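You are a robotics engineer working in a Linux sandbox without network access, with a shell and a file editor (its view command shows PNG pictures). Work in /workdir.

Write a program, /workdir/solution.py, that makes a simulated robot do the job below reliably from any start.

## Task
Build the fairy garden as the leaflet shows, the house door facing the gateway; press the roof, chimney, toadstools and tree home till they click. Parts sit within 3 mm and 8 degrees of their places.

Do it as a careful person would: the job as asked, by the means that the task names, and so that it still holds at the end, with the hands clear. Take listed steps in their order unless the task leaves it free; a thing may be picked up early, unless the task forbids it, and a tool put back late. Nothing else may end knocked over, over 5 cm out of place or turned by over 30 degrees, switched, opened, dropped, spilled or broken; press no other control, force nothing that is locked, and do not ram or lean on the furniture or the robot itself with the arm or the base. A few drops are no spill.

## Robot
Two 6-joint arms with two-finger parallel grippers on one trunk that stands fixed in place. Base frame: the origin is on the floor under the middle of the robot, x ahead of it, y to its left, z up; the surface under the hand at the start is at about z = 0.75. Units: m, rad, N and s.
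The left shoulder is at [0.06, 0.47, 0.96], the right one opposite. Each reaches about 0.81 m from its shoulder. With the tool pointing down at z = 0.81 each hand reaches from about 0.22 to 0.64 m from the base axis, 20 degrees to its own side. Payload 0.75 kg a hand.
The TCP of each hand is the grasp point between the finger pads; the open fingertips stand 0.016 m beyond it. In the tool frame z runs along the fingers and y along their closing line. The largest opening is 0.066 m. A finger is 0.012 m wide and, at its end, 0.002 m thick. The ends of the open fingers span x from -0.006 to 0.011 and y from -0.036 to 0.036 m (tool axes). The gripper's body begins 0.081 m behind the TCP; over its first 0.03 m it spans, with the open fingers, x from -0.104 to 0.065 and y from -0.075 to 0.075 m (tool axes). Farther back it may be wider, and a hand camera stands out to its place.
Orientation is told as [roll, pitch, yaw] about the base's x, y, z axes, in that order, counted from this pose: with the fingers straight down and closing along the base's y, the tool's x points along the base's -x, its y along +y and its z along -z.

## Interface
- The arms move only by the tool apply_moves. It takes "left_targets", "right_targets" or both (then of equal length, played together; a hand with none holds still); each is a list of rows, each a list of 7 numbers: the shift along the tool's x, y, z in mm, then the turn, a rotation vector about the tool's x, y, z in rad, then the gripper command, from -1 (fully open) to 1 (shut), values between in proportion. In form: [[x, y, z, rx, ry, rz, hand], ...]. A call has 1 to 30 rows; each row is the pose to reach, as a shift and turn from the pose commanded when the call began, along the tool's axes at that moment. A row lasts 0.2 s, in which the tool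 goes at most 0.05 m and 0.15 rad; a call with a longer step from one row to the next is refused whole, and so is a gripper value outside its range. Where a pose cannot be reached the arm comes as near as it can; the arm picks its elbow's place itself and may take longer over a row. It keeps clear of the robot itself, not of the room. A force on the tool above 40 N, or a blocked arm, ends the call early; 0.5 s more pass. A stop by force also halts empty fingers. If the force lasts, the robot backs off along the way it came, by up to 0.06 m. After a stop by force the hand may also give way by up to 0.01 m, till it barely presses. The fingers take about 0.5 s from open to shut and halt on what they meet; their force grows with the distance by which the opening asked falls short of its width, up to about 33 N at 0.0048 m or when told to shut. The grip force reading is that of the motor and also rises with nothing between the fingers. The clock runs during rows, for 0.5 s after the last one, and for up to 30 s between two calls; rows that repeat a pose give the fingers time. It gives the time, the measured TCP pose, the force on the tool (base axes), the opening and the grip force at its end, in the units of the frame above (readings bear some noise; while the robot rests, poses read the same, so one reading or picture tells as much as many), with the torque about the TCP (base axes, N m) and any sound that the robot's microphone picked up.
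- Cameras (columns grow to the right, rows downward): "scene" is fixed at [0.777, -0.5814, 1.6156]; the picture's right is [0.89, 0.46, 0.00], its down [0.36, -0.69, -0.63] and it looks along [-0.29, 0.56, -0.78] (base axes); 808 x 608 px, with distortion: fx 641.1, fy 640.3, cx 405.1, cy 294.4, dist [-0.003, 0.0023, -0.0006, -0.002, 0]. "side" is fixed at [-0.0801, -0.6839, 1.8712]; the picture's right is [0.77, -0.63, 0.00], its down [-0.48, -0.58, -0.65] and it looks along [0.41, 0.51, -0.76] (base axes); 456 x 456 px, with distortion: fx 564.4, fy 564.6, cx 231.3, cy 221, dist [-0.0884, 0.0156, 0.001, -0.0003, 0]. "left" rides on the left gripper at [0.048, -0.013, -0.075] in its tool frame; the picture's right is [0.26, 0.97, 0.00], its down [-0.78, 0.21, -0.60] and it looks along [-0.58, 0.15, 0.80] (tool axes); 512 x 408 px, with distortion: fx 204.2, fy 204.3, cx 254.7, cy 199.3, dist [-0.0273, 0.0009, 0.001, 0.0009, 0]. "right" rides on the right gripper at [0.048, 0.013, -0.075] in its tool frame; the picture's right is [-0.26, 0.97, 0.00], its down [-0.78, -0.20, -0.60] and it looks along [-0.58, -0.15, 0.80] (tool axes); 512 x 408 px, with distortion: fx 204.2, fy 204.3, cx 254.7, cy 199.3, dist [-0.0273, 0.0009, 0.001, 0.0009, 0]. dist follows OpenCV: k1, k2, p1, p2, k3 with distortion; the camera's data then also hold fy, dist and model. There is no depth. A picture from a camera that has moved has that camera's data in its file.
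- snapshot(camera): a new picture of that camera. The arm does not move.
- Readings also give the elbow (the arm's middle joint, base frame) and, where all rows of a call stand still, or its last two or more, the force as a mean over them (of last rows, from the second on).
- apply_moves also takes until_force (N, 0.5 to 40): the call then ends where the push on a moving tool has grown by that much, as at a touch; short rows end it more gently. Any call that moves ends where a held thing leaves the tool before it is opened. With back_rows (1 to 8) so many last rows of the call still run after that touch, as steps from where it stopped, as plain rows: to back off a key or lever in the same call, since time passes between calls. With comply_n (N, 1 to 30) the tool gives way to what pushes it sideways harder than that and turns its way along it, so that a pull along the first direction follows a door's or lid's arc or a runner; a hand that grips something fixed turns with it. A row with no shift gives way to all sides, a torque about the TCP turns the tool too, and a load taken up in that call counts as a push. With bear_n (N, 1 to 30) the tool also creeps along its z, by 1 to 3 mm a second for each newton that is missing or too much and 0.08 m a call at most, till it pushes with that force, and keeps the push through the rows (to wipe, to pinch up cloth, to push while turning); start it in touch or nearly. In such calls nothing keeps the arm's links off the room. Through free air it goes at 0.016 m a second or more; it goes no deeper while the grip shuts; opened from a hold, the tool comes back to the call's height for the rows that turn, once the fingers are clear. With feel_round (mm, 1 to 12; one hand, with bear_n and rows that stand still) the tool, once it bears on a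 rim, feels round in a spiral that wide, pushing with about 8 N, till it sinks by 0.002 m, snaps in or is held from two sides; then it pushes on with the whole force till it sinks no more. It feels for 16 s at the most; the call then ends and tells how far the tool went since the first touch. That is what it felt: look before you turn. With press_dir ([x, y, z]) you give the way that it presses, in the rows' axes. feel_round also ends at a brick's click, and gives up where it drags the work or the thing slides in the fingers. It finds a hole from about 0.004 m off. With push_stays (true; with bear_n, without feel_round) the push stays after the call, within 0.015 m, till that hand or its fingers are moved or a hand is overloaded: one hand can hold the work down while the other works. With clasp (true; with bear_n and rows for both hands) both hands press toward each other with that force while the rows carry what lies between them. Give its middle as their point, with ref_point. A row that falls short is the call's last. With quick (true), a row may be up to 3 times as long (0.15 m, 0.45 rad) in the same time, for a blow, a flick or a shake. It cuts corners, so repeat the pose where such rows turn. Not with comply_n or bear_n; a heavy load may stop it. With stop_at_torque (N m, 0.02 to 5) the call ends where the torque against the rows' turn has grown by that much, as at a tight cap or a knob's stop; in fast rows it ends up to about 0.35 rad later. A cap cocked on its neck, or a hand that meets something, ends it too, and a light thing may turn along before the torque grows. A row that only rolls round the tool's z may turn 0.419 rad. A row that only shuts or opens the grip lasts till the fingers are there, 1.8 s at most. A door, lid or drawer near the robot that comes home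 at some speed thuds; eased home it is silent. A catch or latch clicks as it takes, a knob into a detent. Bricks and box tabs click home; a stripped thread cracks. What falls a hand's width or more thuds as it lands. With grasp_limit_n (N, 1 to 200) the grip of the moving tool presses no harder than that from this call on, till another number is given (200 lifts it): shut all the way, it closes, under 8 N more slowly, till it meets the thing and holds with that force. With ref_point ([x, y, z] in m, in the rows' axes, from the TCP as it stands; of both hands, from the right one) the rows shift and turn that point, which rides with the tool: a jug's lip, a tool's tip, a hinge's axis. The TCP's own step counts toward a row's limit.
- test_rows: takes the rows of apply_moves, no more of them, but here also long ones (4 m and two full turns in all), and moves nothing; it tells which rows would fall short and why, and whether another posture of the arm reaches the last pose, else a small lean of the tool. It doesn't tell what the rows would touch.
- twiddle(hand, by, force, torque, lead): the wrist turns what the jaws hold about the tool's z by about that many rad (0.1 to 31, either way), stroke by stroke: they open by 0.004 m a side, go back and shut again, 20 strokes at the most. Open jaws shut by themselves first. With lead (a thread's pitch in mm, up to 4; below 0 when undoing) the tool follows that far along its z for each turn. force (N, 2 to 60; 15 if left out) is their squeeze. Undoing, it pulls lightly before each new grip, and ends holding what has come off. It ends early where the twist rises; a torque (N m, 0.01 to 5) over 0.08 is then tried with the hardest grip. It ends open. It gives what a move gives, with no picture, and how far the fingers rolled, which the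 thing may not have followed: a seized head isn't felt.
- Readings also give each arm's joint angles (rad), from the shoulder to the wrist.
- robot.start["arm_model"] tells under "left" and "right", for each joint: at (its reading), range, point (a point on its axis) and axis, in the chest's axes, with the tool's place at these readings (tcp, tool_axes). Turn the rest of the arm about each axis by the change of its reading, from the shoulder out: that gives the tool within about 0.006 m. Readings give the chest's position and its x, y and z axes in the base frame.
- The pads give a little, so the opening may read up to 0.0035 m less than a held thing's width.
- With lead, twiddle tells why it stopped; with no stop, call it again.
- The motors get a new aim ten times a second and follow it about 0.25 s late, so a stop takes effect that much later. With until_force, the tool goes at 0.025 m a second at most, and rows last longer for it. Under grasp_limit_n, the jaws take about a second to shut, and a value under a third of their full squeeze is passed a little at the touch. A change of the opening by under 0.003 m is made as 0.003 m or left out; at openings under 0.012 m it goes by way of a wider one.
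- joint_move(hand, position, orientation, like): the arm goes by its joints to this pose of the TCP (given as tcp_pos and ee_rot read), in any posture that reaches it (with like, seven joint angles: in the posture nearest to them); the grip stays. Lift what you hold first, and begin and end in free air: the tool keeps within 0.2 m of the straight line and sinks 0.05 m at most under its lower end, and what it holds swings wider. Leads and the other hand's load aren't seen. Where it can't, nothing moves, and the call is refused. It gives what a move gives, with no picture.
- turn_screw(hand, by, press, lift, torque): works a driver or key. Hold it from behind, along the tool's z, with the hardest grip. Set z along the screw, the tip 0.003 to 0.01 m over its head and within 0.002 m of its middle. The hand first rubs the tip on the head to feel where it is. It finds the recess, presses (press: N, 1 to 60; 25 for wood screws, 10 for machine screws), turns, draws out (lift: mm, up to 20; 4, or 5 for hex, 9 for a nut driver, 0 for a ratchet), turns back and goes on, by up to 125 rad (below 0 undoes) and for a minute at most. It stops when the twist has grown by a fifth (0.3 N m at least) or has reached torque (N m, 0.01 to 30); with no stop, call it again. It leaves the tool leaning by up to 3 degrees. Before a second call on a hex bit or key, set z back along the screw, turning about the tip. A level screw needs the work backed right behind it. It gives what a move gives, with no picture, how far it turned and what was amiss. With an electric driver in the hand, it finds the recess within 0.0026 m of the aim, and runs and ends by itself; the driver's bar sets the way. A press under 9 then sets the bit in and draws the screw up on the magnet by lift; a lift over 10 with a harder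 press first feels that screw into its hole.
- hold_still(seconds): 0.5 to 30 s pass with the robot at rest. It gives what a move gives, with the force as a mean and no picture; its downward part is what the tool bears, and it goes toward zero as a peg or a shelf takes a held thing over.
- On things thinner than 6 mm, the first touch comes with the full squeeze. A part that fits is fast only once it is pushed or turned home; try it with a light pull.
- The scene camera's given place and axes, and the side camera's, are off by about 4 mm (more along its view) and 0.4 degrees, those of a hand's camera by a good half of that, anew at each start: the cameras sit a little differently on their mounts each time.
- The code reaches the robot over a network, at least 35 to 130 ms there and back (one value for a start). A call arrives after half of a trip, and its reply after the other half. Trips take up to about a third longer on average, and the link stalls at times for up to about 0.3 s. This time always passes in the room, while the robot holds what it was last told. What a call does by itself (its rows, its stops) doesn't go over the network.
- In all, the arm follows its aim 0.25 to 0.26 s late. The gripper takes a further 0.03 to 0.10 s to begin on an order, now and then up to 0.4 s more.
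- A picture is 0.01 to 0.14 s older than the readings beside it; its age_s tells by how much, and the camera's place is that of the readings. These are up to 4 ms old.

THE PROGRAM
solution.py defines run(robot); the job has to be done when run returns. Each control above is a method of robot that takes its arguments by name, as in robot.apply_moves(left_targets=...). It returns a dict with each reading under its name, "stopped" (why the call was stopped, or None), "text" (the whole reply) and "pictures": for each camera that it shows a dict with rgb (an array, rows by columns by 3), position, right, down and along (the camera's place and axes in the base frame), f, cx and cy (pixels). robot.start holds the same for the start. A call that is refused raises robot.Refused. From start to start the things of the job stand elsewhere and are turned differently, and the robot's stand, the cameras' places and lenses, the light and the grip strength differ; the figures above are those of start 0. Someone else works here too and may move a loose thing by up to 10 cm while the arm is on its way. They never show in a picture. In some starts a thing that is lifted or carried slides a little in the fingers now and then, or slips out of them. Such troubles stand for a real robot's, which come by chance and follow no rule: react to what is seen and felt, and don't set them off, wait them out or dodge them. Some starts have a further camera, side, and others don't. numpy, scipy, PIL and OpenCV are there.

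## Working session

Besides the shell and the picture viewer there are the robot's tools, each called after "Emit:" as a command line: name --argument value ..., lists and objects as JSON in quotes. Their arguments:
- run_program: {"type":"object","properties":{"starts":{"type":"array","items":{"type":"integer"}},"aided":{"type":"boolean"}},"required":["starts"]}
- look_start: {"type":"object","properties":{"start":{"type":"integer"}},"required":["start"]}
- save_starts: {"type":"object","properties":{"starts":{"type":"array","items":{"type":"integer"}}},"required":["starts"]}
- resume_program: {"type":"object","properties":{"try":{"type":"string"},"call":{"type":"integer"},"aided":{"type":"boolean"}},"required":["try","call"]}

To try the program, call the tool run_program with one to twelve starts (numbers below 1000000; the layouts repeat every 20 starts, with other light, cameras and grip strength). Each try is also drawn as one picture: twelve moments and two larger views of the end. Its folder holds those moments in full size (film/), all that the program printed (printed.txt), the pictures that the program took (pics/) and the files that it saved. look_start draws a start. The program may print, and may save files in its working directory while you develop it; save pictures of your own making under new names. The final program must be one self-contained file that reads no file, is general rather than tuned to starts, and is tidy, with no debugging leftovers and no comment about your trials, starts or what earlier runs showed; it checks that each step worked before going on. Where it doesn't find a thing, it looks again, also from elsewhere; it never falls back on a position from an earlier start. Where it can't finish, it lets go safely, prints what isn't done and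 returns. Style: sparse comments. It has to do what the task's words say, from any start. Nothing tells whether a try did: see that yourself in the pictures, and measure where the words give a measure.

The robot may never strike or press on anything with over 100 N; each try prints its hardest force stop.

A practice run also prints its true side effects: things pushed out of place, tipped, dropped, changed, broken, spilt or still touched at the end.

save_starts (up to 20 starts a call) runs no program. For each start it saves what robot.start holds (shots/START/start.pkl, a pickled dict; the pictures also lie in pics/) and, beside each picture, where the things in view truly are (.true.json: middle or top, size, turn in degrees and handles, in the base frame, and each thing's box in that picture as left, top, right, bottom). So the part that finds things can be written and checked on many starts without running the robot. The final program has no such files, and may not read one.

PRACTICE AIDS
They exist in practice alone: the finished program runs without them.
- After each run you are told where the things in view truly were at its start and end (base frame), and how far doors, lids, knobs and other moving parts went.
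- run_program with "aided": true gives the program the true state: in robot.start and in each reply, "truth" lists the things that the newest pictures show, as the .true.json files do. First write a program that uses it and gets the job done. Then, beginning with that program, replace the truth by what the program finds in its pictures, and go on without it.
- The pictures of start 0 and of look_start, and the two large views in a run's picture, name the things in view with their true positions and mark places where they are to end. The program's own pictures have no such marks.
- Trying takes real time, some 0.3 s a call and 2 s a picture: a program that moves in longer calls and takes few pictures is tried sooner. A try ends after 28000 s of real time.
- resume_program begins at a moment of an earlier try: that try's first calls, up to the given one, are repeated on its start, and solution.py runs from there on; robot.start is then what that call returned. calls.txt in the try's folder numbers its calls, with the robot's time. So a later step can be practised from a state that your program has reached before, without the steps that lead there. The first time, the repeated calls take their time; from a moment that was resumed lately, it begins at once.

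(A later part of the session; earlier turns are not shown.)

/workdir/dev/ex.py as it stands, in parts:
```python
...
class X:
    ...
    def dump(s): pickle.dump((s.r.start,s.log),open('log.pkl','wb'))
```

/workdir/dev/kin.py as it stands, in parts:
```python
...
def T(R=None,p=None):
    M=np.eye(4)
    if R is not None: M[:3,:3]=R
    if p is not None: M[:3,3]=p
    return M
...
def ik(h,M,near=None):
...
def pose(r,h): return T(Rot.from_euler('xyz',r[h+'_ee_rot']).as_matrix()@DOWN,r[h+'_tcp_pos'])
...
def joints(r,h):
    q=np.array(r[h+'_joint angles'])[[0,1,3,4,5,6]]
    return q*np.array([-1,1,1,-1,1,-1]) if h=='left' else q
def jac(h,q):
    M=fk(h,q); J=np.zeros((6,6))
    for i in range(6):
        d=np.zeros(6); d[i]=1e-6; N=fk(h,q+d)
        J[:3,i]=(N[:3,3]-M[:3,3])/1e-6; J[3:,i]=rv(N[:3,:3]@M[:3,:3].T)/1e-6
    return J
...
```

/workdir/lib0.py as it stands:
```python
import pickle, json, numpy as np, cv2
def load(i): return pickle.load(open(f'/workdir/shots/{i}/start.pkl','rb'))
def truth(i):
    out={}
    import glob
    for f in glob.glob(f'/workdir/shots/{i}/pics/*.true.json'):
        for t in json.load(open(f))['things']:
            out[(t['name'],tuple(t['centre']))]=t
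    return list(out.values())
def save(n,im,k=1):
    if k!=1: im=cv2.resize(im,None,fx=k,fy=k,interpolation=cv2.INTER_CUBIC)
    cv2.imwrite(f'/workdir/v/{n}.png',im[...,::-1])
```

```bash
cd /workdir/dev; cat > an.py <<'E'
import pickle,cv2,sys
from kin import *
np.set_printoptions(precision=1,suppress=True,linewidth=200)
def load(n): return pickle.load(open(f'/workdir/runs/{n}/log.pkl','rb'))
def save(n,im,k=1):
    if k!=1: im=cv2.resize(im,None,fx=k,fy=k,interpolation=cv2.INTER_CUBIC)
    cv2.imwrite(f'/workdir/v/{n}.png',im[...,::-1])
def grid(ims,n):
    ims=list(ims)
    while len(ims)%n: ims.append(ims[0]*0)
    return np.vstack([np.hstack(ims[i:i+n]) for i in range(0,len(ims),n)])
E
python3 - <<'E'
from an import *
st,log=load('004_start0')
for e in log:
    if e['name']=='snapshot': continue
    h='left' if 'left_targets' in e['k'] or e['k'].get('hand')=='left' else 'right'
    r=e['r']; P=pose(r,h); C=e['cmd'][h]; q=ik(h,P); qc=ik(h,C)
    F=np.r_[r[h+'_wrist_force'],r[h+'_moment']]
    print(h[0],e['tag'][:4],(P[:3,3]-C[:3,3])*1000,'dq',(q-qc)*1000,'tau',jac(h,q).T@F, 'q',q, round(abs(q-joints(r,h)).max(),3))
save('a',grid([e['r']['pictures'][e['k']['camera']]['rgb'] for e in log if e['name']=='snapshot'][:18:2],3))
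E
```

```text
r  [ -2.3   0.4 -13.8] dq [ 5.4 31.6 -3.7 -3.   9.1  3.3] tau [ 0.2 -0.2 -1.5  0.  -0.9 -0. ] q [ 0.9  0.2  1.7 -0.   0.9  0. ] 0.002
r view [ -5.2  -2.3 -11.6] dq [  3.3   2.2  33.8   0.6 -13.2  -5.3] tau [-0.5  1.   1.8 -0.1  1.2 -0. ] q [ 0.8  0.7  1.  -0.1  1.4  1. ] 0.003
r view [ -6.7  -2.6 -13. ] dq [ 5.3  7.  23.2 -4.8 -0.4  3. ] tau [ 0.6 -0.   1.3  0.1  1.  -0. ] q [ 0.7  0.8  1.1  0.1  0.9 -1.2] 0.002
r view [  0.3  -3.6 -23.3] dq [ -4.6  37.4  -3.6   6.9  11.7 -11.6] tau [-0.   0.5 -0.8 -0.1 -0.5 -0. ] q [ 0.8  0.6  1.4 -0.2  0.4  0.6] 0.004
r view [ -2.2  -5.8 -10.3] dq [-4.7  7.6 20.3  0.9 -2.6  3.7] tau [0.  0.9 1.7 0.  1.  0.1] q [ 0.8  0.6  1.3  0.1  1.1 -0.2] 0.001
r view [  0.   -4.1 -18.8] dq [-6.3 34.7  1.5  3.3  3.1 -5.7] tau [-0.   0.6 -0.5 -0.1 -0.6 -0. ] q [ 0.8  0.5  1.5 -0.1  0.9  0.9] 0.002
r view [-3.7  0.3 -4.7] dq [5.3 5.4 3.9 1.2 2.9 3.4] tau [ 0.1 -0.6 -0.3  0.  -0.   0. ] q [ 0.9  0.5  1.6 -0.2  0.6 -0.3] 0.003
r view [-7.  -2.3 -9.8] dq [ 5.7  6.  19.3  1.8  2.3 -8.6] tau [ 0.2  0.4  1.5  0.1  1.  -0.1] q [ 0.8  0.6  1.4 -0.1  1.   0.3] 0.001
r view [ -2.4  -7.3 -13.1] dq [-6.  10.  14.9  6.6 11.   0.4] tau [-0.2 -0.2  1.2  0.   0.9  0. ] q [ 0.8  0.7  1.3 -0.2  0.7 -0.1] 0.003
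r view [ -4.1   0.9 -17.8] dq [ 8.8 31.8  5.4 -7.4 -5.   7.4] tau [ 0.1  0.1 -1.3  0.  -0.9  0. ] q [ 0.8  0.4  1.7 -0.   0.7 -0.1] 0.001
r view [ -1.9  -5.6 -12.1] dq [-4.9  5.9 24.9  4.6 -3.6  5.5] tau [0.  0.2 1.5 0.2 1.2 0.1] q [ 0.9  0.7  1.1 -0.1  1.2 -0.4] 0.002
r view [ 1.5 -3.4 -9.6] dq [-5.8 16.8 -1.5  0.8  5.6 -9.2] tau [-0.3 -0.5 -0.9 -0.2 -0.5 -0. ] q [ 0.9  0.7  1.1 -0.   1.1  0.7] 0.002
r view [ -5.4  -0.4 -19.5] dq [ 5.5 35.7  0.1  6.5 -1.   5. ] tau [-0.1  0.2 -1.5 -0.1 -0.9  0.1] q [ 0.8  0.6  1.6 -0.3  0.6  0.2] 0.002
r view [ -6.6  -7.5 -23. ] dq [ 0.7 28.7 21.1 -2.   1.1  5.2] tau [0.4 1.3 0.9 0.1 0.2 0. ] q [ 0.9  0.6  1.5 -0.   0.7  0. ] 0.001
r cree [ -6.3  -7.1 -22.2] dq [ 0.8 28.  19.9 -2.1  1.1  5.3] tau [0.2 1.7 1.3 0.  0.4 0. ] q [ 0.9  0.6  1.5 -0.   0.7  0. ] 0.001
r cree [ -6.2  -6.7 -21.6] dq [ 1.2 27.2 19.5 -2.3  0.2  5.8] tau [-0.1  1.1  0.6 -0.1  0.1 -0. ] q [ 0.9  0.6  1.5 -0.   0.7  0. ] 0.002
r cree [ -5.9  -6.4 -21.2] dq [ 1.1 27.8 16.9 -2.3  2.2  5.7] tau [-0.4  0.8  0.6 -0.2  0.2 -0. ] q [ 0.9  0.6  1.5 -0.   0.7  0. ] 0.001
r step [ -6.8  -6.2 -20.9] dq [ 2.  25.6 20.1  0.2  0.3  4.7] tau [-0.1  1.   0.9 -0.   0.3  0. ] q [0.9 0.6 1.5 0.  0.7 0. ] 0.003
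r step [ -7.3  -5.1 -19.6] dq [ 4.1 23.1 20.5 -0.5 -1.7  6.2] tau [0.3 0.9 1.  0.1 0.4 0. ] q [0.9 0.6 1.5 0.  0.7 0. ] 0.001
r step [ -7.4  -4.1 -17.6] dq [ 5.8 20.1 19.3 -1.9 -1.5  7. ] tau [0.2 1.4 1.3 0.1 0.4 0. ] q [0.9 0.6 1.5 0.  0.7 0. ] 0.003
r step [ -8.5  -3.8 -16.5] dq [ 7.2 16.3 22.2 -0.3 -1.5  5.1] tau [0.1 0.6 0.9 0.  0.4 0. ] q [ 0.9  0.6  1.5  0.   0.7 -0. ] 0.002
r step [ -7.8  -2.6 -13.2] dq [ 7.7 12.9 17.2 -0.7  1.9  5.9] tau [0.1 1.1 1.7 0.  0.8 0. ] q [ 0.9  0.6  1.5  0.   0.7 -0. ] 0.001
r step [ -7.6  -2.7 -11.4] dq [ 7.2  8.3 19.6 -0.5  0.   5.2] tau [0.3 0.2 1.4 0.1 0.9 0. ] q [ 0.9  0.6  1.5  0.   0.7 -0. ] 0.001
r step [ -6.4  -2.6 -11.2] dq [ 5.5  9.8 16.9  0.6 -0.6  2.8] tau [0.2 0.5 1.3 0.1 0.7 0. ] q [ 0.9  0.6  1.5  0.   0.7 -0. ] 0.003
r step [ -5.3  -2.5 -11.1] dq [ 3.9 12.1 12.4  1.5  1.5  0.7] tau [-0.2  0.3  1.  -0.1  0.6  0. ] q [ 0.9  0.6  1.5  0.   0.7 -0. ] 0.003
r step [ -4.2  -2.4 -11.1] dq [ 2.3 14.6  8.   2.4  3.5 -1.4] tau [ 0.2 -0.5  0.1  0.   0.2  0. ] q [ 0.9  0.6  1.5  0.   0.7 -0. ] 0.002
r step [ -1.5  -1.8 -10.9] dq [-1.2 19.7 -1.1  4.4  4.4 -6.1] tau [-0.2 -0.7 -1.2 -0.1 -0.6 -0. ] q [ 0.9  0.6  1.5  0.   0.7 -0. ] 0.002
r step [ -0.9  -3.3 -13.6] dq [-3.9 23.1  2.3  5.   0.7 -7.2] tau [ 0.  -0.5 -1.1  0.  -0.6 -0. ] q [ 0.9  0.6  1.5  0.   0.7 -0. ] 0.002
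r step [ -0.2  -4.3 -15.8] dq [-5.9 27.5  1.7  4.6  0.8 -6. ] tau [-0.5 -0.2 -1.  -0.1 -0.5  0. ] q [ 0.9  0.6  1.5  0.   0.7 -0. ] 0.002
r step [ -0.7  -5.  -15.9] dq [-6.1 25.   6.4  4.7 -1.4 -6.2] tau [ 0.3 -0.3 -0.7  0.1 -0.4  0. ] q [ 0.9  0.6  1.5  0.   0.7 -0. ] 0.002
r step [ -0.9  -5.9 -15.9] dq [-7.  22.5 10.9  5.3 -3.4 -7.5] tau [-0.3 -0.3 -0.4 -0.1 -0.2 -0. ] q [ 0.9  0.6  1.5  0.   0.7 -0. ] 0.001
r step [ -2.4  -6.9 -15.9] dq [-6.  19.5 14.9  4.7  0.6 -6.1] tau [-0.1  1.2  1.4 -0.   0.6 -0. ] q [ 0.9  0.6  1.5  0.   0.7 -0. ] 0.001
r step [ -2.5  -6.3 -13.9] dq [-5.  16.  14.3  4.3  1.7 -4.8] tau [ 0.2  0.4  1.3  0.   0.8 -0. ] q [0.9 0.6 1.5 0.  0.7 0. ] 0.002
r step [ -2.1  -6.7 -11.6] dq [-5.9  9.9 17.8  4.3 -0.8 -4.8] tau [-0.7  0.3  1.4 -0.1  0.8  0. ] q [ 0.9  0.6  1.5 -0.   0.7  0. ] 0.001
r step [ -1.8  -6.2 -10.6] dq [-5.9  9.1 16.   4.9 -0.2 -6. ] tau [-0.5  0.4  1.3 -0.1  0.8 -0. ] q [ 0.9  0.6  1.5 -0.   0.7  0. ] 0.002
r step [ -1.7  -5.  -10.5] dq [-4.4 12.  10.5  4.1  2.5 -4.1] tau [-0.3 -0.2  0.1 -0.1  0.1  0. ] q [ 0.9  0.6  1.5 -0.   0.7  0. ] 0.001
r step [ -1.7  -3.9 -10.5] dq [-3.  14.6  5.8  3.2  4.5 -2.1] tau [-0.1 -0.2  0.  -0.   0.1  0. ] q [ 0.9  0.6  1.5 -0.   0.7  0. ] 0.001
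r step [ -1.4  -2.5 -10.6] dq [-1.5 16.9  3.4  2.3  0.8 -0.2] tau [ 0.1 -0.3 -1.   0.  -0.6  0. ] q [ 0.9  0.6  1.5 -0.   0.7  0. ] 0.001
r step [ -2.5  -1.7 -13.1] dq [ 1.1 22.3  2.   1.4  0.7  2.1] tau [ 0.5 -0.1 -0.7  0.1 -0.4  0. ] q [ 0.9  0.6  1.5 -0.   0.7  0. ] 0.001
r step [ -3.7  -0.9 -15.1] dq [ 3.8 27.2 -0.6  1.   3.4  3. ] tau [-0.  -0.3 -1.1  0.  -0.6  0. ] q [ 0.9  0.6  1.5 -0.   0.7  0. ] 0.001
r step [ -5.3  -1.2 -18.4] dq [ 5.7 31.   3.9  1.   0.1  2.9] tau [ 0.5  0.3 -1.1  0.1 -0.8 -0. ] q [0.9 0.6 1.5 0.  0.7 0. ] 0.001
r step [ -5.1  -1.5 -19.4] dq [ 5.  32.2  5.5  1.3 -2.7  1.9] tau [ 0.2  0.3 -0.7  0.  -0.6 -0. ] q [0.9 0.6 1.5 0.  0.7 0. ] 0.001
r step [ -5.6  -2.3 -20.6] dq [ 4.7 33.8  5.4  1.5  1.8  1.5] tau [ 0.3  0.4 -0.5  0.1 -0.5  0. ] q [0.9 0.6 1.5 0.  0.7 0. ] 0.002
r step [ -5.9  -2.8 -21.6] dq [ 5.2 34.1  8.5 -1.3 -0.6  6. ] tau [ 0.2  0.6 -0.3  0.1 -0.4 -0. ] q [ 0.9  0.6  1.5 -0.   0.7  0. ] 0.004
r step [ -5.9  -3.2 -22. ] dq [ 4.6 33.5 10.9 -1.  -2.5  5.3] tau [-0.2  0.9 -0.  -0.1 -0.3  0. ] q [ 0.9  0.6  1.5 -0.   0.7  0. ] 0.003
r step [ -6.2  -3.8 -23.9] dq [ 3.6 37.  10.2  2.1  0.8  0.1] tau [-0.2  0.7  0.1 -0.  -0.1  0. ] q [0.9 0.6 1.5 0.  0.7 0. ] 0.002
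r step [ -6.5  -4.  -24. ] dq [ 3.8 35.9 12.6  2.  -0.5  0.4] tau [ 0.2  1.   0.2  0.  -0.2 -0. ] q [0.9 0.6 1.5 0.  0.7 0. ] 0.002
r step [ -6.4  -3.9 -22.7] dq [ 4.5 33.5 12.6 -0.9 -0.   5. ] tau [-0.1  0.5 -0.1 -0.  -0.2  0. ] q [ 0.9  0.6  1.5 -0.   0.7  0. ] 0.003
r step [ -6.1  -3.9 -21.1] dq [ 4.  30.8 12.  -0.7  1.3  4.4] tau [ 0.3  0.7 -0.2  0.1 -0.3  0. ] q [ 0.9  0.6  1.5 -0.   0.7  0. ] 0.003
r step [ -5.6  -3.4 -19.7] dq [ 3.5 29.4  9.9  1.1  1.7  2.6] tau [-0.1  0.1 -0.4 -0.  -0.2 -0. ] q [0.9 0.6 1.5 0.  0.7 0. ] 0.001
r step [ -4.7  -2.4 -17.4] dq [ 3.4 26.9  7.6  1.1 -0.5  2.5] tau [ 0.2  0.3 -0.6 -0.  -0.5 -0. ] q [0.9 0.6 1.5 0.  0.7 0. ] 0.001
r step [ -4.3  -2.1 -15.2] dq [ 3.2 23.3  6.9  1.2 -0.2  2.2] tau [ 0.4  0.2 -0.4  0.1 -0.3 -0. ] q [0.9 0.6 1.5 0.  0.7 0. ] 0.003
r step [ -3.7  -1.5 -12.8] dq [ 3.5 20.   5.1 -0.5 -0.2  3.7] tau [-0.   0.1 -0.7  0.  -0.5  0. ] q [ 0.9  0.6  1.5 -0.   0.7  0. ] 0.002
r away [ 0.6  2.  -5.4] dq [ 6.2 18.7  2.2 -0.8 -8.9  4.1] tau [ 0.2 -0.2 -1.1  0.2 -0.7  0. ] q [ 0.5 -0.4  2.2 -0.   1.1  0. ] 0.001
l away [-0.1  1.8 -3. ] dq [  1.    7.9  -4.1   3.8  13.2 -13. ] tau [ 0.1 -0.9 -0.6 -0.  -0.1 -0.1] q [-0.9  0.2  1.7  0.   0.9 -0. ] 0.001
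l view [ -6.6   3.8 -12.5] dq [-0.8  5.8 24.5 -2.9  0.3  0.9] tau [-0.2  0.   0.9  0.   0.5 -0. ] q [-0.6  0.4  1.7 -0.4  0.5  1.2] 0.005
l view [ -1.5   4.7 -13.1] dq [ 3.   7.7 23.3  2.3 -1.5  4.8] tau [ 0.2  1.3  2.   0.2  1.5 -0. ] q [-0.8  0.8  0.8 -0.2  1.3 -1. ] 0.002
l view [ -0.5   4.6 -24.5] dq [ 5.8 37.3  8.1 -3.  -3.  -2. ] tau [ 0.6 -0.4 -1.6  0.  -1.4 -0. ] q [-0.8  0.8  0.9 -0.2  1.2  0.2] 0.002
l view [ -3.4   2.8 -24.4] dq [-0.6 34.8  5.8  1.9  6.9 -7.8] tau [ 0.3  0.1 -1.4  0.  -1.  -0. ] q [-0.7  0.6  1.2 -0.   0.7  1.1] 0.001
l view [ -2.3   2.5 -17.7] dq [ 0.5 30.8  7.6 -0.9 -3.5  2. ] tau [-0.4 -0.1 -1.2 -0.  -0.8  0. ] q [-0.8  0.4  1.6  0.2  0.9  0.5] 0.001
l view [ -5.2   2.8 -12.8] dq [-2.4  6.1 21.6  0.9  1.6 -2.6] tau [ 0.2  0.   0.8  0.1  0.7 -0. ] q [-0.8  0.8  1.  -0.2  0.8  0.9] 0.004
l view [ -3.2   3.6 -10.9] dq [-1.7  3.9 28.7  5.7 -9.1  7.3] tau [0.  0.9 1.8 0.1 1.4 0. ] q [-0.8  0.9  0.8 -0.1  1.5 -0.1] 0.004
l view [ -4.4  -0.2 -19.8] dq [ -6.7  34.8   0.5   2.7   7.2 -10.5] tau [-0.1 -0.3 -1.6 -0.1 -1.1 -0. ] q [-0.8  0.5  1.3  0.1  1.   0.8] 0.002
l view [ -4.4   0.4 -14.9] dq [ -7.   26.7   3.7  11.1   1.6 -13.5] tau [ 0.1  0.7 -0.3  0.  -0.3  0. ] q [-0.7  0.3  1.9 -0.3  0.5  1.3] 0.001
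l view [ -6.1   2.5 -11.5] dq [ -4.5  10.1  12.9  19.3   6.1 -19.5] tau [-0.1  0.   0.8  0.   0.4 -0. ] q [-0.7  0.4  1.7 -0.5  0.4  1.6] 0.002
l view [ -0.1   5.2 -11.8] dq [ 6.5  9.1 21.   0.  -3.1  9.8] tau [-0.2  1.6  2.1  0.   1.5  0. ] q [-0.7  0.9  0.6 -0.1  1.5  0.5] 0.001
l view [ -1.2   2.5 -24.1] dq [ 3.6 40.9  0.8 -6.8  2.8 10.1] tau [ 0.4 -0.6 -2.1  0.2 -1.8 -0. ] q [-0.9  0.8  0.8  0.1  1.4  0. ] 0.001
l away [ 0.1 -2.1 -2.9] dq [-11.8  17.2  -5.8   7.6   4.7 -12.8] tau [ 0.2 -0.  -0.9  0.1 -0.6 -0.1] q [-0.5 -0.4  2.2  0.   1.1 -0. ] 0.002
```

View /workdir/v/a.png

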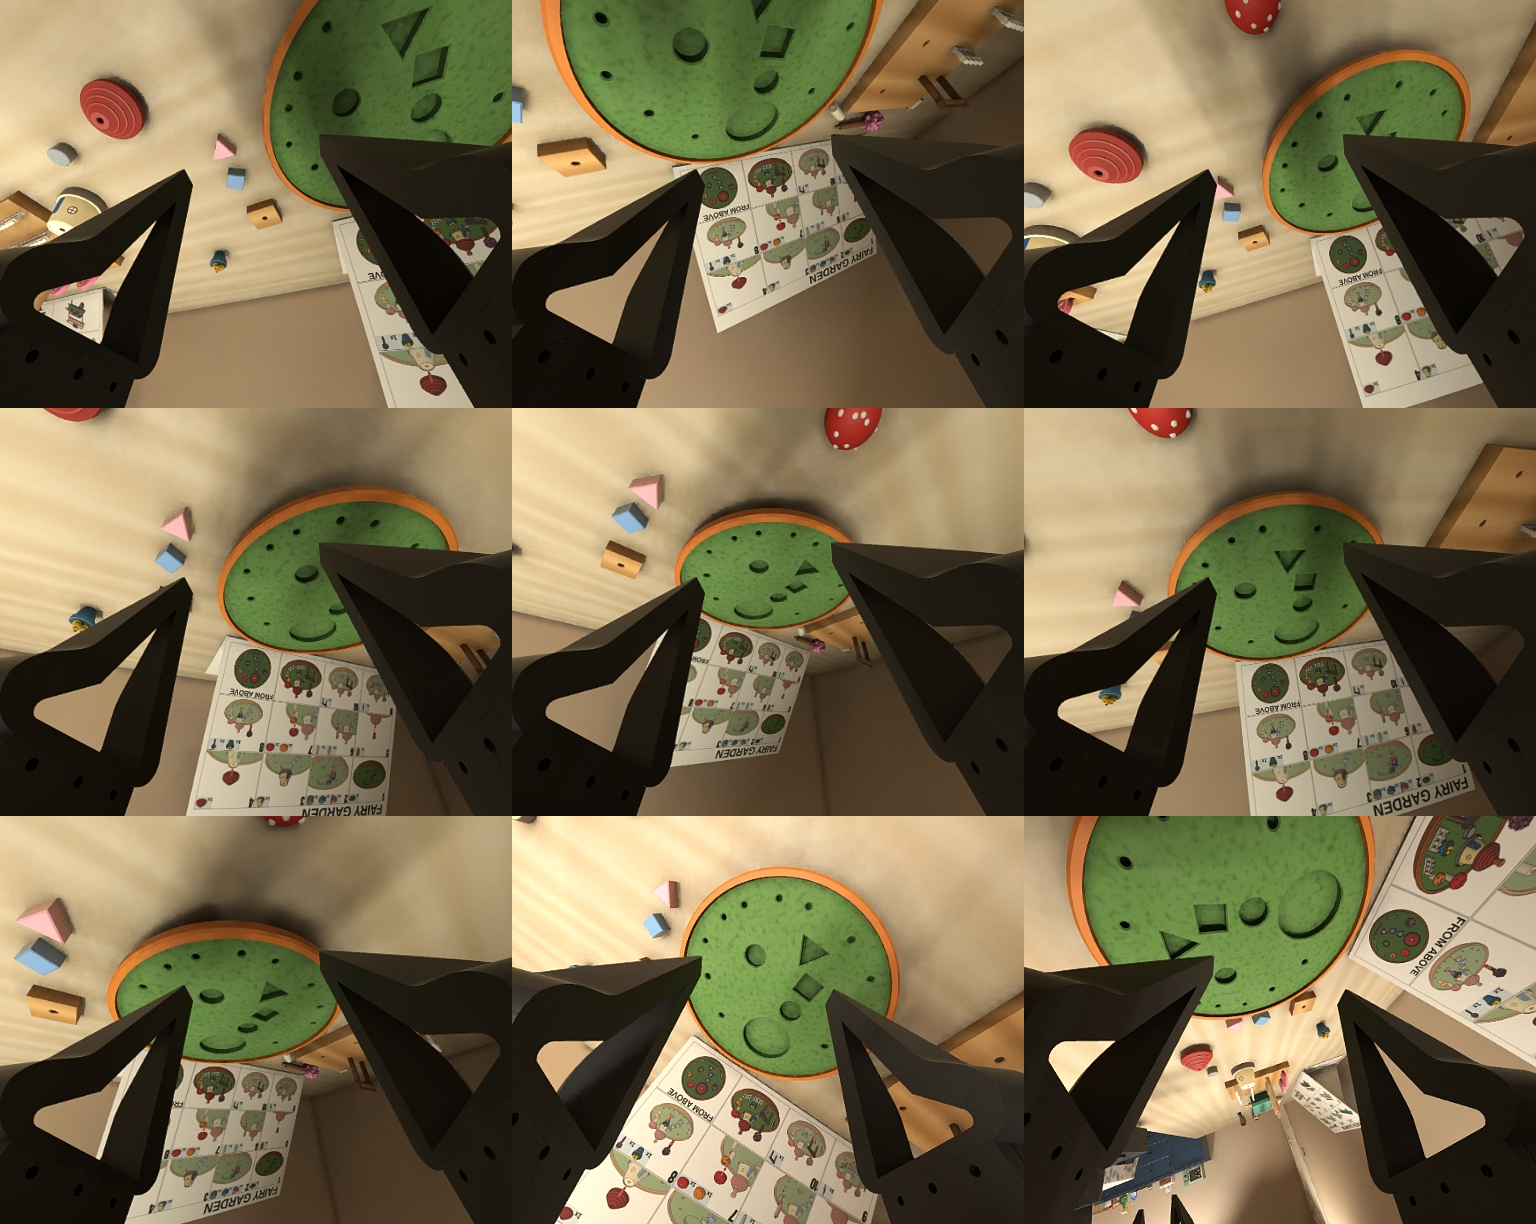

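```bash
cd /workdir/dev; cat > cam.py <<'E'
from an import *
sys.path.insert(0,'/workdir')
import lib0
class Cam:
    def __init__(s,p,M=None):
        s.p=p; s.rgb=p['rgb']; s.K=np.array([[p['f'],0,p['cx']],[0,p.get('fy',p['f']),p['cy']],[0,0,1.]]); s.d=np.array(p.get('dist',np.zeros(5)),float)
        R=np.array([p['right'],p['down'],p['along']]).T; u,_,v=np.linalg.svd(R)
        s.M=T(u@v,p['position']) if M is None else M
    def proj(s,P,M=None):
        M=s.M if M is None else M
        c=(np.asarray(P)-M[:3,3])@M[:3,:3]; z=np.maximum(c[...,2],1e-4); x=c[...,0]/z; y=c[...,1]/z
        r=np.minimum(x*x+y*y,4.0); k1,k2,p1,p2,k3=s.d; f=1+r*(k1+r*(k2+r*k3))
        return np.stack([(x*f+2*p1*x*y+p2*(r+2*x*x))*s.K[0,0]+s.K[0,2],(y*f+p1*(r+2*y*y)+2*p2*x*y)*s.K[1,1]+s.K[1,2]],-1)
    def ray(s,uv,M=None):
        M=s.M if M is None else M
        n=cv2.undistortPointsIter(np.asarray(uv,float).reshape(-1,1,2),s.K,s.d,None,None,(3,30,1e-8))[:,0]
        return np.c_[n,np.ones(len(n))]@M[:3,:3].T
    def plane(s,uv,z,M=None):
        M=s.M if M is None else M
        r=s.ray(uv,M); return M[:3,3]+r*((z-M[2,3])/r[:,2])[:,None]
    def rect(s,F,half,res,z=0,M=None):
        g=np.arange(-half,half+res/2,res); X,Y=np.meshgrid(g,-g)
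        P=np.stack([X,Y,X*0+z],-1)@F[:3,:3].T+F[:3,3]
        uv=s.proj(P,M).astype(np.float32)
        return cv2.remap(s.rgb,uv[...,0],uv[...,1],cv2.INTER_CUBIC)
def tr(i,name): return [t for t in lib0.truth(i) if t['name']==name][0]
def frame(t,z=0.75): return T(rz(np.radians(t['yaw'])),[*t['centre'][:2],z])
E
python3 - <<'E'
from cam import *
ims=[];ref=None
for i in [14,0,2,4,5,7,8,9,10,11,15,16,17,18,19]:
    c=Cam(lib0.load(i)['pictures']['scene']); F=frame(tr(i,'garden saucer'))
    im=c.rect(F,0.14,0.00025,0.032)
    g=im.astype(np.float32); g=(g[...,1]-g[...,0]*0.7)
    g=cv2.GaussianBlur(g,(0,0),3)
    if ref is None: ref=g
    m=np.zeros(g.shape,np.uint8); cv2.circle(m,(560,560),500,255,-1)
    W=np.eye(2,3,dtype=np.float32)
    sft,_=cv2.phaseCorrelate(cv2.GaussianBlur((ref>25).astype(np.float32),(0,0),3),cv2.GaussianBlur((g>25).astype(np.float32),(0,0),3))
    a=cv2.moments((ref>25).astype(np.uint8)); b=cv2.moments((g>25).astype(np.uint8))
    W[:,2]=[b['m10']/b['m00']-a['m10']/a['m00'],b['m01']/b['m00']-a['m01']/a['m00']]
    try: _,W=cv2.findTransformECC(ref,g,W,cv2.MOTION_AFFINE,(3,100,1e-5),m)
    except Exception as e: print('fail',i); continue
    ims.append((im,W))
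Wm=np.mean([w for _,w in ims],0); print((Wm*1000).round())
A=np.mean([cv2.warpAffine(im,(np.r_[w,[[0,0,1]]]@np.linalg.inv(np.r_[Wm,[[0,0,1]]]))[:2],im.shape[:2],flags=cv2.WARP_INVERSE_MAP|cv2.INTER_LINEAR) for im,w in ims],0).astype(np.uint8)
save('a',A); np.save('avg.npy',A)
g=A[...,1].astype(np.float32); b=cv2.GaussianBlur(g,(0,0),25); d=np.clip(1-g/b,0,1); d[np.hypot(*(np.mgrid[:1121,:1121]-560))>450]=0
n,l,st,ce=cv2.connectedComponentsWithStats((d>0.3).astype(np.uint8))
for k in range(1,n):
    p=(ce[k]-560)*0.25*[1,-1]; print(p,st[k,4],np.hypot(*p).round(1),np.degrees(np.arctan2(p[1],p[0])).round(1))
E
```

```text
fail 17
[[  992.    -0. 28758.]
 [   -6.   999. 35667.]]
[-42.4  80.5] 472 90.9 117.8
[-46.   42.4] 2153 62.6 137.4
[41.3 68.2] 719 79.7 58.8
[81.1 30.1] 723 86.5 20.4
[-86.3  10.3] 668 86.9 173.2
[-30.5  -0.6] 2035 30.5 -178.9
[101.5  -6.8] 438 101.7 -3.8
[ 39.4 -29.8] 1921 49.4 -37.1
[-28.3 -37.8] 1954 47.2 -126.8
[-15.  -25.7] 59 29.8 -120.3
[ 93.4 -41.9] 446 102.3 -24.2
[ -2.8 -67.3] 2752 67.4 -92.4
[-87.4 -55.8] 370 103.7 -147.5
[ 80.  -64.3] 430 102.6 -38.8
[-63.4 -82.3] 392 103.9 -127.6
[ 53.4 -88.3] 417 103.2 -58.8
[-23.6 -98.1] 409 100.9 -103.5
[ 26.2 -98.2] 443 101.7 -75.1
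```

View /workdir/v/a.png

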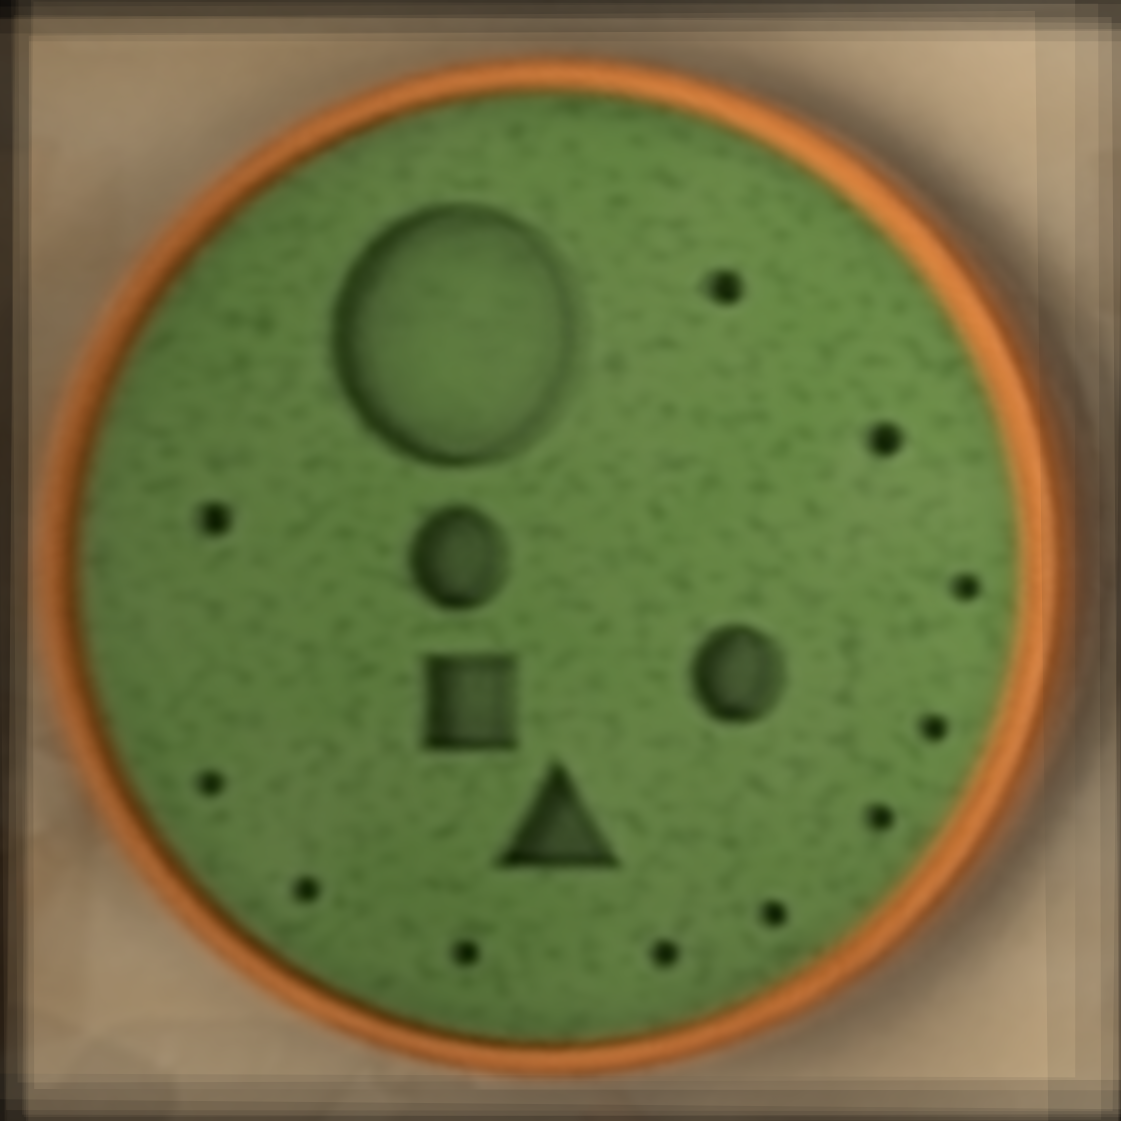

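```bash
cd /workdir/dev; cat > sau0.py <<'E'
from cam import *
from scipy.optimize import least_squares
HOLES=np.array([[43.5,70],[83.3,31.8],[-84,12],[103.7,-5],[95.6,-40.2],[82.2,-62.6],[55.6,-86.6],[-85.2,-54],[-61.2,-80.6],[-21.4,-96.4],[28.4,-96.5]])/1000
def blobs(rgb):
    f=rgb.astype(np.float32); g=f[...,1]
    green=((f[...,1]>f[...,0]*1.05)&(f[...,1]>f[...,2]*1.25)&(g>25)).astype(np.uint8)
    green=cv2.morphologyEx(green,cv2.MORPH_OPEN,np.ones((3,3),np.uint8))
    b=cv2.morphologyEx(cv2.GaussianBlur(g,(0,0),1.5),cv2.MORPH_CLOSE,cv2.getStructuringElement(2,(23,23)))
    d=1-g/np.maximum(b,1); n,l,st,ce=cv2.connectedComponentsWithStats((d>0.45).astype(np.uint8)); out=[]
    for k in range(1,n):
        if not 3<=st[k,4]<=300: continue
        m=(l==k).astype(np.uint8); ring=cv2.dilate(m,np.ones((7,7),np.uint8))-cv2.dilate(m,np.ones((3,3),np.uint8))
        if green[ring>0].mean()<0.85: continue
        m=cv2.dilate(m,np.ones((3,3),np.uint8))>0; w=np.clip(d[m]-0.3,0,0.4); yy,xx=np.nonzero(m)
        out.append([xx@w/w.sum(),yy@w/w.sum()])
    return np.array(out).reshape(-1,2),green
def pert(M,x): return M@T(ex(x[3:]),x[:3])
def locate(c,F,z=0.030):
    B,green=blobs(c.rgb); P=np.c_[HOLES,np.full(11,z)]; M0=inv(F)@c.M
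    if len(B)<4: return None
    uv=c.proj(P,M0); best=None
    for i in range(11):
        for j in range(len(B)):
            if np.linalg.norm(uv[i]-B[j])>40: continue
            a=c.ray(uv[i],np.eye(4))[0]; b=c.ray(B[j],np.eye(4))[0]; a/=np.linalg.norm(a); b/=np.linalg.norm(b)
            M=pert(M0,np.r_[0,0,0,np.cross(b,a)])
            for th in (9,6,3):
                D=np.linalg.norm(c.proj(P,M)[:,None]-B,axis=2); k=D.argmin(1); ok=D.min(1)<th
                if ok.sum()<2: break
                s=least_squares(lambda x:np.r_[(c.proj(P[ok],pert(M0,x))-B[k[ok]]).ravel(),x[:3]/0.03,x[3:]/0.2],np.zeros(6),method='lm'); M=pert(M0,s.x)
            else:
                sc=ok.sum()-s.cost/4
                if best is None or sc>best[0]: best=(sc,M,np.nonzero(ok)[0],B[k[ok]])
    return best
if __name__=='__main__':
    V=[]
    for i in range(3):
        st,log=load(f'004_start{i}'); F=frame(tr(i,'garden saucer'))
        for e in log:
            if e['name']!='snapshot': continue
            h=e['k']['camera']; c=Cam(e['r']['pictures'][h]); b=locate(c,F)
            if b is None or len(b[2])<6: continue
            V.append(dict(i=i,h=h,c=c,F=F,M=b[1],k=b[2],uv=b[3],last=e['last'],cmd=e['cmd'][h]))
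    pickle.dump(V,open('V.pkl','wb'))
    for v in V:
        E=inv(v['c'].M)@v['F']@v['M']; Tl=pose(v['last'],v['h']); X=inv(Tl)@v['c'].M; E=X@E@inv(X)
        print(v['i'],v['h'][0],len(v['k']),E[:3,3]*1000,np.degrees(rv(E[:3,:3])),'base',Tl[:3,:3]@E[:3,3]*1000,Tl[:3,:3]@np.degrees(rv(E[:3,:3])),ik(v['h'],Tl))
E
python3 sau0.py
```

```text
0 r 6 [-5.4 -1.8  2.9] [ 0.2  0.4 -1.9] base [ 5.3 -2.9 -2.3] [-0.4  0.5  1.8] [ 0.8  0.7  1.  -0.1  1.4  1. ]
0 r 9 [ 2.3 -0.2  2.1] [-1.  -0.1 -1.6] base [ 1.5 -1.3 -2.3] [-0.6  0.4  1.7] [ 0.7  0.8  1.1  0.1  0.9 -1.2]
0 r 6 [-2.2 -4.3  2.6] [ 0.2  0.5 -1.7] base [ 4.8 -2.2 -1.5] [-1.2 -0.4  1.2] [ 0.8  0.6  1.4 -0.2  0.4  0.6]
0 r 8 [-1.  -3.7  0.6] [-0.6  0.9 -1.5] base [ 3.7 -1.1 -0.7] [-0.5  0.8  1.7] [ 0.8  0.6  1.3  0.1  1.1 -0.2]
0 r 10 [-5.8 -3.   1.8] [ 0.5  0.6 -1.7] base [ 6.  -2.9 -1.1] [-0.8  0.3  1.7] [ 0.8  0.5  1.5 -0.1  0.9  0.9]
0 r 11 [ 1.4 -3.9  2.6] [-0.5  0.7 -1.7] base [ 4.1 -1.8 -1.8] [-1.1  0.2  1.5] [ 0.9  0.5  1.6 -0.2  0.6 -0.3]
0 r 7 [-2.5 -3.7  3.2] [-0.2  0.3 -1.6] base [ 4.8 -1.5 -2.2] [-0.4  0.3  1.6] [ 0.8  0.6  1.4 -0.1  1.   0.3]
0 r 6 [ 0.4 -3.8  3.2] [-0.5  0.6 -1.6] base [ 4.4 -1.4 -2. ] [-1.   0.3  1.4] [ 0.8  0.7  1.3 -0.2  0.7 -0.1]
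0 r 10 [-1.2 -4.2  2.2] [-0.6  0.8 -1.7] base [ 4.7 -0.9 -1.3] [-0.9  0.4  1.8] [ 0.8  0.4  1.7 -0.   0.7 -0.1]
0 r 11 [ 1.3 -2.2  2.6] [-0.7  0.6 -1.7] base [ 2.5 -1.4 -2.2] [-0.9  0.6  1.7] [ 0.9  0.7  1.1 -0.1  1.2 -0.4]
0 r 7 [-3.9 -3.7  2. ] [ 0.5  0.6 -1.7] base [ 5.  -2.4 -1.6] [-0.9  0.2  1.6] [ 0.9  0.7  1.1 -0.   1.1  0.7]
0 r 6 [-0.5 -4.6  2.8] [-0.3  0.8 -1.8] base [ 4.8 -2.  -1.3] [-1.1  0.4  1.5] [ 0.8  0.6  1.6 -0.3  0.6  0.2]
0 r 9 [-1.  -4.2  2.1] [-0.3  0.9 -1.6] base [ 4.3 -1.5 -1.6] [-0.9  0.3  1.6] [ 0.9  0.6  1.5 -0.   0.7  0. ]
0 l 9 [ 0.1 -0.7  1. ] [0.4 0.4 0. ] base [-0.3 -0.5 -1.1] [ 0.4  0.3 -0.1] [-0.6  0.4  1.7 -0.4  0.5  1.2]
0 l 10 [ 0.   0.4 -0.2] [-0.4  0.8  0.3] base [-0.1  0.4  0.1] [ 0.2  0.8 -0.5] [-0.8  0.8  0.8 -0.2  1.3 -1. ]
0 l 11 [ 0.6  0.7 -0.3] [0.5 0.7 0.2] base [0.2 0.9 0.1] [ 0.3  0.7 -0.4] [-0.8  0.8  0.9 -0.2  1.2  0.2]
0 l 7 [1.9 0.2 0.6] [0.6 0.5 0. ] base [ 0.9  1.5 -0.9] [0.6 0.4 0. ] [-0.7  0.6  1.2 -0.   0.7  1.1]
0 l 11 [1.  0.8 0.8] [0.6 0.6 0.1] base [ 0.9  1.  -0.7] [ 0.5  0.7 -0. ] [-0.8  0.4  1.6  0.2  0.9  0.5]
0 l 7 [1.5 1.3 0.7] [0.7 0.6 0.2] base [ 1.5  1.1 -0.9] [ 0.7  0.6 -0.3] [-0.8  0.8  1.  -0.2  0.8  0.9]
0 l 8 [ 0.4  0.2 -1.1] [0.2 0.9 0.3] base [-0.2  0.5  1.1] [ 0.4  0.8 -0.3] [-0.8  0.9  0.8 -0.1  1.5 -0.1]
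0 l 11 [1.1 0.1 0.9] [0.6 0.4 0.1] base [ 0.4  0.9 -1. ] [ 0.4  0.6 -0.1] [-0.8  0.5  1.3  0.1  1.   0.8]
0 l 9 [0.4 0.5 1.5] [0.5 0.2 0.1] base [ 1.  -0.4 -1.2] [ 0.4  0.4 -0.2] [-0.7  0.3  1.9 -0.3  0.5  1.3]
0 l 8 [0.4 0.3 1.4] [0.4 0.1 0.1] base [ 0.9 -0.3 -1.1] [ 0.2  0.3 -0.2] [-0.7  0.4  1.7 -0.5  0.4  1.6]
0 l 11 [1.5 0.1 0.1] [0.6 0.3 0.4] base [-0.4  1.4 -0.3] [ 0.   0.6 -0.5] [-0.7  0.9  0.6 -0.1  1.5  0.5]
0 l 10 [0.9 0.6 0.1] [0.4 0.9 0.3] base [-0.1  1.1 -0.1] [ 0.4  0.9 -0.3] [-0.9  0.8  0.8  0.1  1.4  0. ]
1 r 9 [ 3.9 -8.6 -0.2] [ 1.3  1.2 -3.3] base [-0.2 -9.4  0. ] [-1.2  0.6  3.5] [1.  0.8 1.2 0.1 1.3 0.6]
1 r 7 [10.6 -1.4 -0.3] [-0.8  1.6 -3.3] base [  0.8 -10.5  -1.4] [-1.3  0.3  3.5] [ 1.   0.5  1.4  0.2  1.1 -0.6]
1 r 7 [ 9.3 -5.2 -0.3] [-0.3  2.  -3.3] base [  1.7 -10.5   1. ] [-1.2  1.4  3.5] [ 1.   0.5  1.5  0.1  1.3 -0.2]
1 l 9 [ 2.   4.7 -4.4] [ 0.6  1.2 -7.4] base [0.5 6.5 1.8] [-0.8  4.6  5.9] [-1.1  0.2  1.9 -0.2  0.6 -0.3]
1 l 7 [ 7.1  3.9 -4.6] [ 1.2 -0.  -7.5] base [5.3 7.2 2.5] [-0.6  4.2  6.3] [-1.1  0.3  1.9 -0.1  0.5  0.8]
1 l 11 [ 2.9  3.  -5.9] [ 1.7  0.3 -7. ] base [0.9 6.1 3.8] [-0.8  4.3  5.7] [-0.9  0.3  1.7 -0.3  0.8  0.4]
1 l 11 [ 6.1  4.  -3.4] [ 0.6 -0.1 -7.6] base [4.4 6.6 1.4] [-2.1  4.7  5.7] [-0.9  0.1  2.2 -0.5  0.3  1.3]
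1 l 9 [ 2.   3.3 -6.1] [ 0.6  2.  -6.7] base [-1.8  5.3  4.6] [-0.4  4.2  5.5] [-1.   0.4  1.5 -0.3  0.9 -0.9]
1 l 10 [ 5.3  3.5 -5.5] [ 2.   0.3 -6.8] base [1.6 7.4 3.7] [-0.3  3.6  6. ] [-1.1  0.4  1.6 -0.2  0.9  0.2]
1 l 7 [ 9.4  2.  -3.8] [ 1.  -0.3 -7.5] base [5.4 8.6 1.9] [-1.9  4.2  6.1] [-1.   0.3  1.8 -0.   0.5  1.1]
1 l 10 [ 7.5  1.6 -3.3] [ 2.1  0.2 -7. ] base [2.2 7.5 2.9] [-0.8  2.9  6.6] [-1.1  0.1  2.   0.2  0.8  0.5]
1 l 8 [ 5.9  3.  -5.1] [ 2.3  1.1 -6.4] base [-0.8  6.8  4.9] [-0.1  2.8  6.2] [-1.1  0.5  1.5 -0.1  1.2 -0.1]
1 l 11 [ 7.3  1.1 -3.7] [ 1.8 -0.4 -7.1] base [2.9 7.2 2.7] [-1.1  3.3  6.5] [-1.   0.2  1.8  0.1  0.8  0.8]
2 r 8 [-0.4 -6.4 -2.7] [-1.1  3.5  0.4] base [-0.9 -6.3  2.9] [ 1.6  3.3 -0.4] [ 0.8  0.9  0.7 -0.1  1.5  1. ]
2 r 6 [11.7  0.3 -6. ] [-1.4 -3.2  2.4] base [  2.8 -12.5   2.9] [ 2.9  3.  -0.8] [ 0.8  0.9  0.8  0.1  1.  -1.2]
2 r 7 [ -0.3 -13.1  -3.8] [-0.2  1.6  3.1] base [  4.2 -13.    0. ] [ 1.   2.8 -1.8] [ 0.9  0.6  1.3 -0.2  0.5  0.6]
2 r 9 [-1.6 -6.6 -5.1] [-0.7  3.1  2.2] base [ 0.7 -7.4  4.1] [ 1.1  3.4 -1.4] [ 0.9  0.6  1.4 -0.1  1.   0.9]
2 r 6 [ 9.9 -7.3 -3.1] [-2.   0.9  3. ] base [  3.4 -12.1   0.9] [ 0.7  3.  -2.1] [ 0.9  0.6  1.4 -0.2  0.6 -0.3]
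2 r 8 [ 5.2 -7.5 -2.3] [-2.7  1.9  2. ] base [-0.5 -9.2  1.5] [ 1.5  3.2 -1.4] [ 0.8  0.7  1.2 -0.1  1.   0.3]
2 r 8 [10.7 -7.7 -3.2] [-1.8  0.3  2.9] base [  1.2 -13.5  -0.1] [ 1.7  2.4 -1.7] [ 0.8  0.8  1.1 -0.2  0.8 -0.2]
2 r 6 [ 5.8 -5.8 -3.9] [-1.9  0.9  2.9] base [ 0.9 -8.9  1.7] [ 1.   2.8 -2. ] [ 0.8  0.4  1.5 -0.   0.8 -0.2]
2 r 8 [11.1 -3.1 -3.2] [-3.4 -0.6  1.4] base [  0.3 -11.8   2. ] [ 1.5  3.4 -0.7] [ 0.9  0.8  0.8 -0.1  1.2 -0.4]
2 r 6 [ 0.  -7.6 -5.8] [-1.5  3.1  1.7] base [ 0.8 -8.3  4.6] [ 1.   3.6 -0.9] [ 0.9  0.8  0.9 -0.   1.1  0.7]
2 l 8 [-1.7  0.   2.5] [ 0.1 -0.3 -4. ] base [ 1.  -2.6 -1.1] [-1.8  1.8  3.1] [-0.6  0.3  1.8 -0.4  0.5  1.2]
2 l 9 [ 0.1 -0.7  0.5] [ 0.3  0.7 -3.8] base [ 0.1 -0.8 -0.2] [-0.7  1.8  3.4] [-0.7  0.8  0.9 -0.2  1.2 -1. ]
2 l 11 [-0.7 -0.7  0.8] [ 0.5 -0.1 -3.8] base [-0.1 -1.1 -0.6] [-0.4  1.2  3.6] [-0.8  0.7  1.  -0.2  1.2  0.2]
2 l 6 [-1.   0.6  1.2] [ 0.1 -0.  -3.9] base [ 0.7 -1.4 -0.5] [-1.5  1.4  3.3] [-0.7  0.6  1.3 -0.   0.7  1.1]
2 l 11 [-1.3  0.2  2.1] [ 0.1 -0.2 -4. ] base [ 1.  -1.3 -1.9] [-1.3  0.2  3.8] [-0.8  0.4  1.6  0.2  0.9  0.5]
2 l 7 [-0.9  1.2  1.5] [ 0.6 -0.2 -3.9] base [ 1.6 -1.3 -0.5] [-1.4  2.2  3. ] [-0.7  0.7  1.1 -0.2  0.7  0.9]
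2 l 6 [-0.1 -1.2  0.2] [ 0.3  0.3 -3.8] base [-0.6 -1.1 -0.2] [0.1 0.5 3.8] [-0.8  0.8  0.9 -0.1  1.4 -0.1]
2 l 10 [-0.7  0.1  1.6] [ 0.2 -0.3 -4.1] base [ 0.5 -1.  -1.4] [-1.3  0.8  3.8] [-0.7  0.5  1.4  0.1  0.9  0.8]
2 l 9 [-1.7  1.   2.8] [ 0.1 -0.5 -4. ] base [ 1.3 -2.8 -1.5] [-1.6  1.8  3.2] [-0.7  0.3  1.9 -0.3  0.4  1.4]
2 l 9 [-1.7  1.2  3. ] [ 0.1 -0.5 -4. ] base [ 1.7 -3.  -1.2] [-1.9  2.   3. ] [-0.6  0.4  1.8 -0.5  0.4  1.6]
2 l 8 [-0.  -0.8  1.1] [ 0.4 -0.2 -3.9] base [-0.6 -0.5 -1.1] [-0.7  0.5  3.8] [-0.7  0.9  0.8  0.   1.4  0.4]
2 l 11 [-0.1 -1.   0.8] [ 0.4 -0.2 -3.8] base [-0.9 -0.5 -0.7] [-0.2  0.6  3.7] [-0.7  0.8  0.8 -0.1  1.5  0.5]
```

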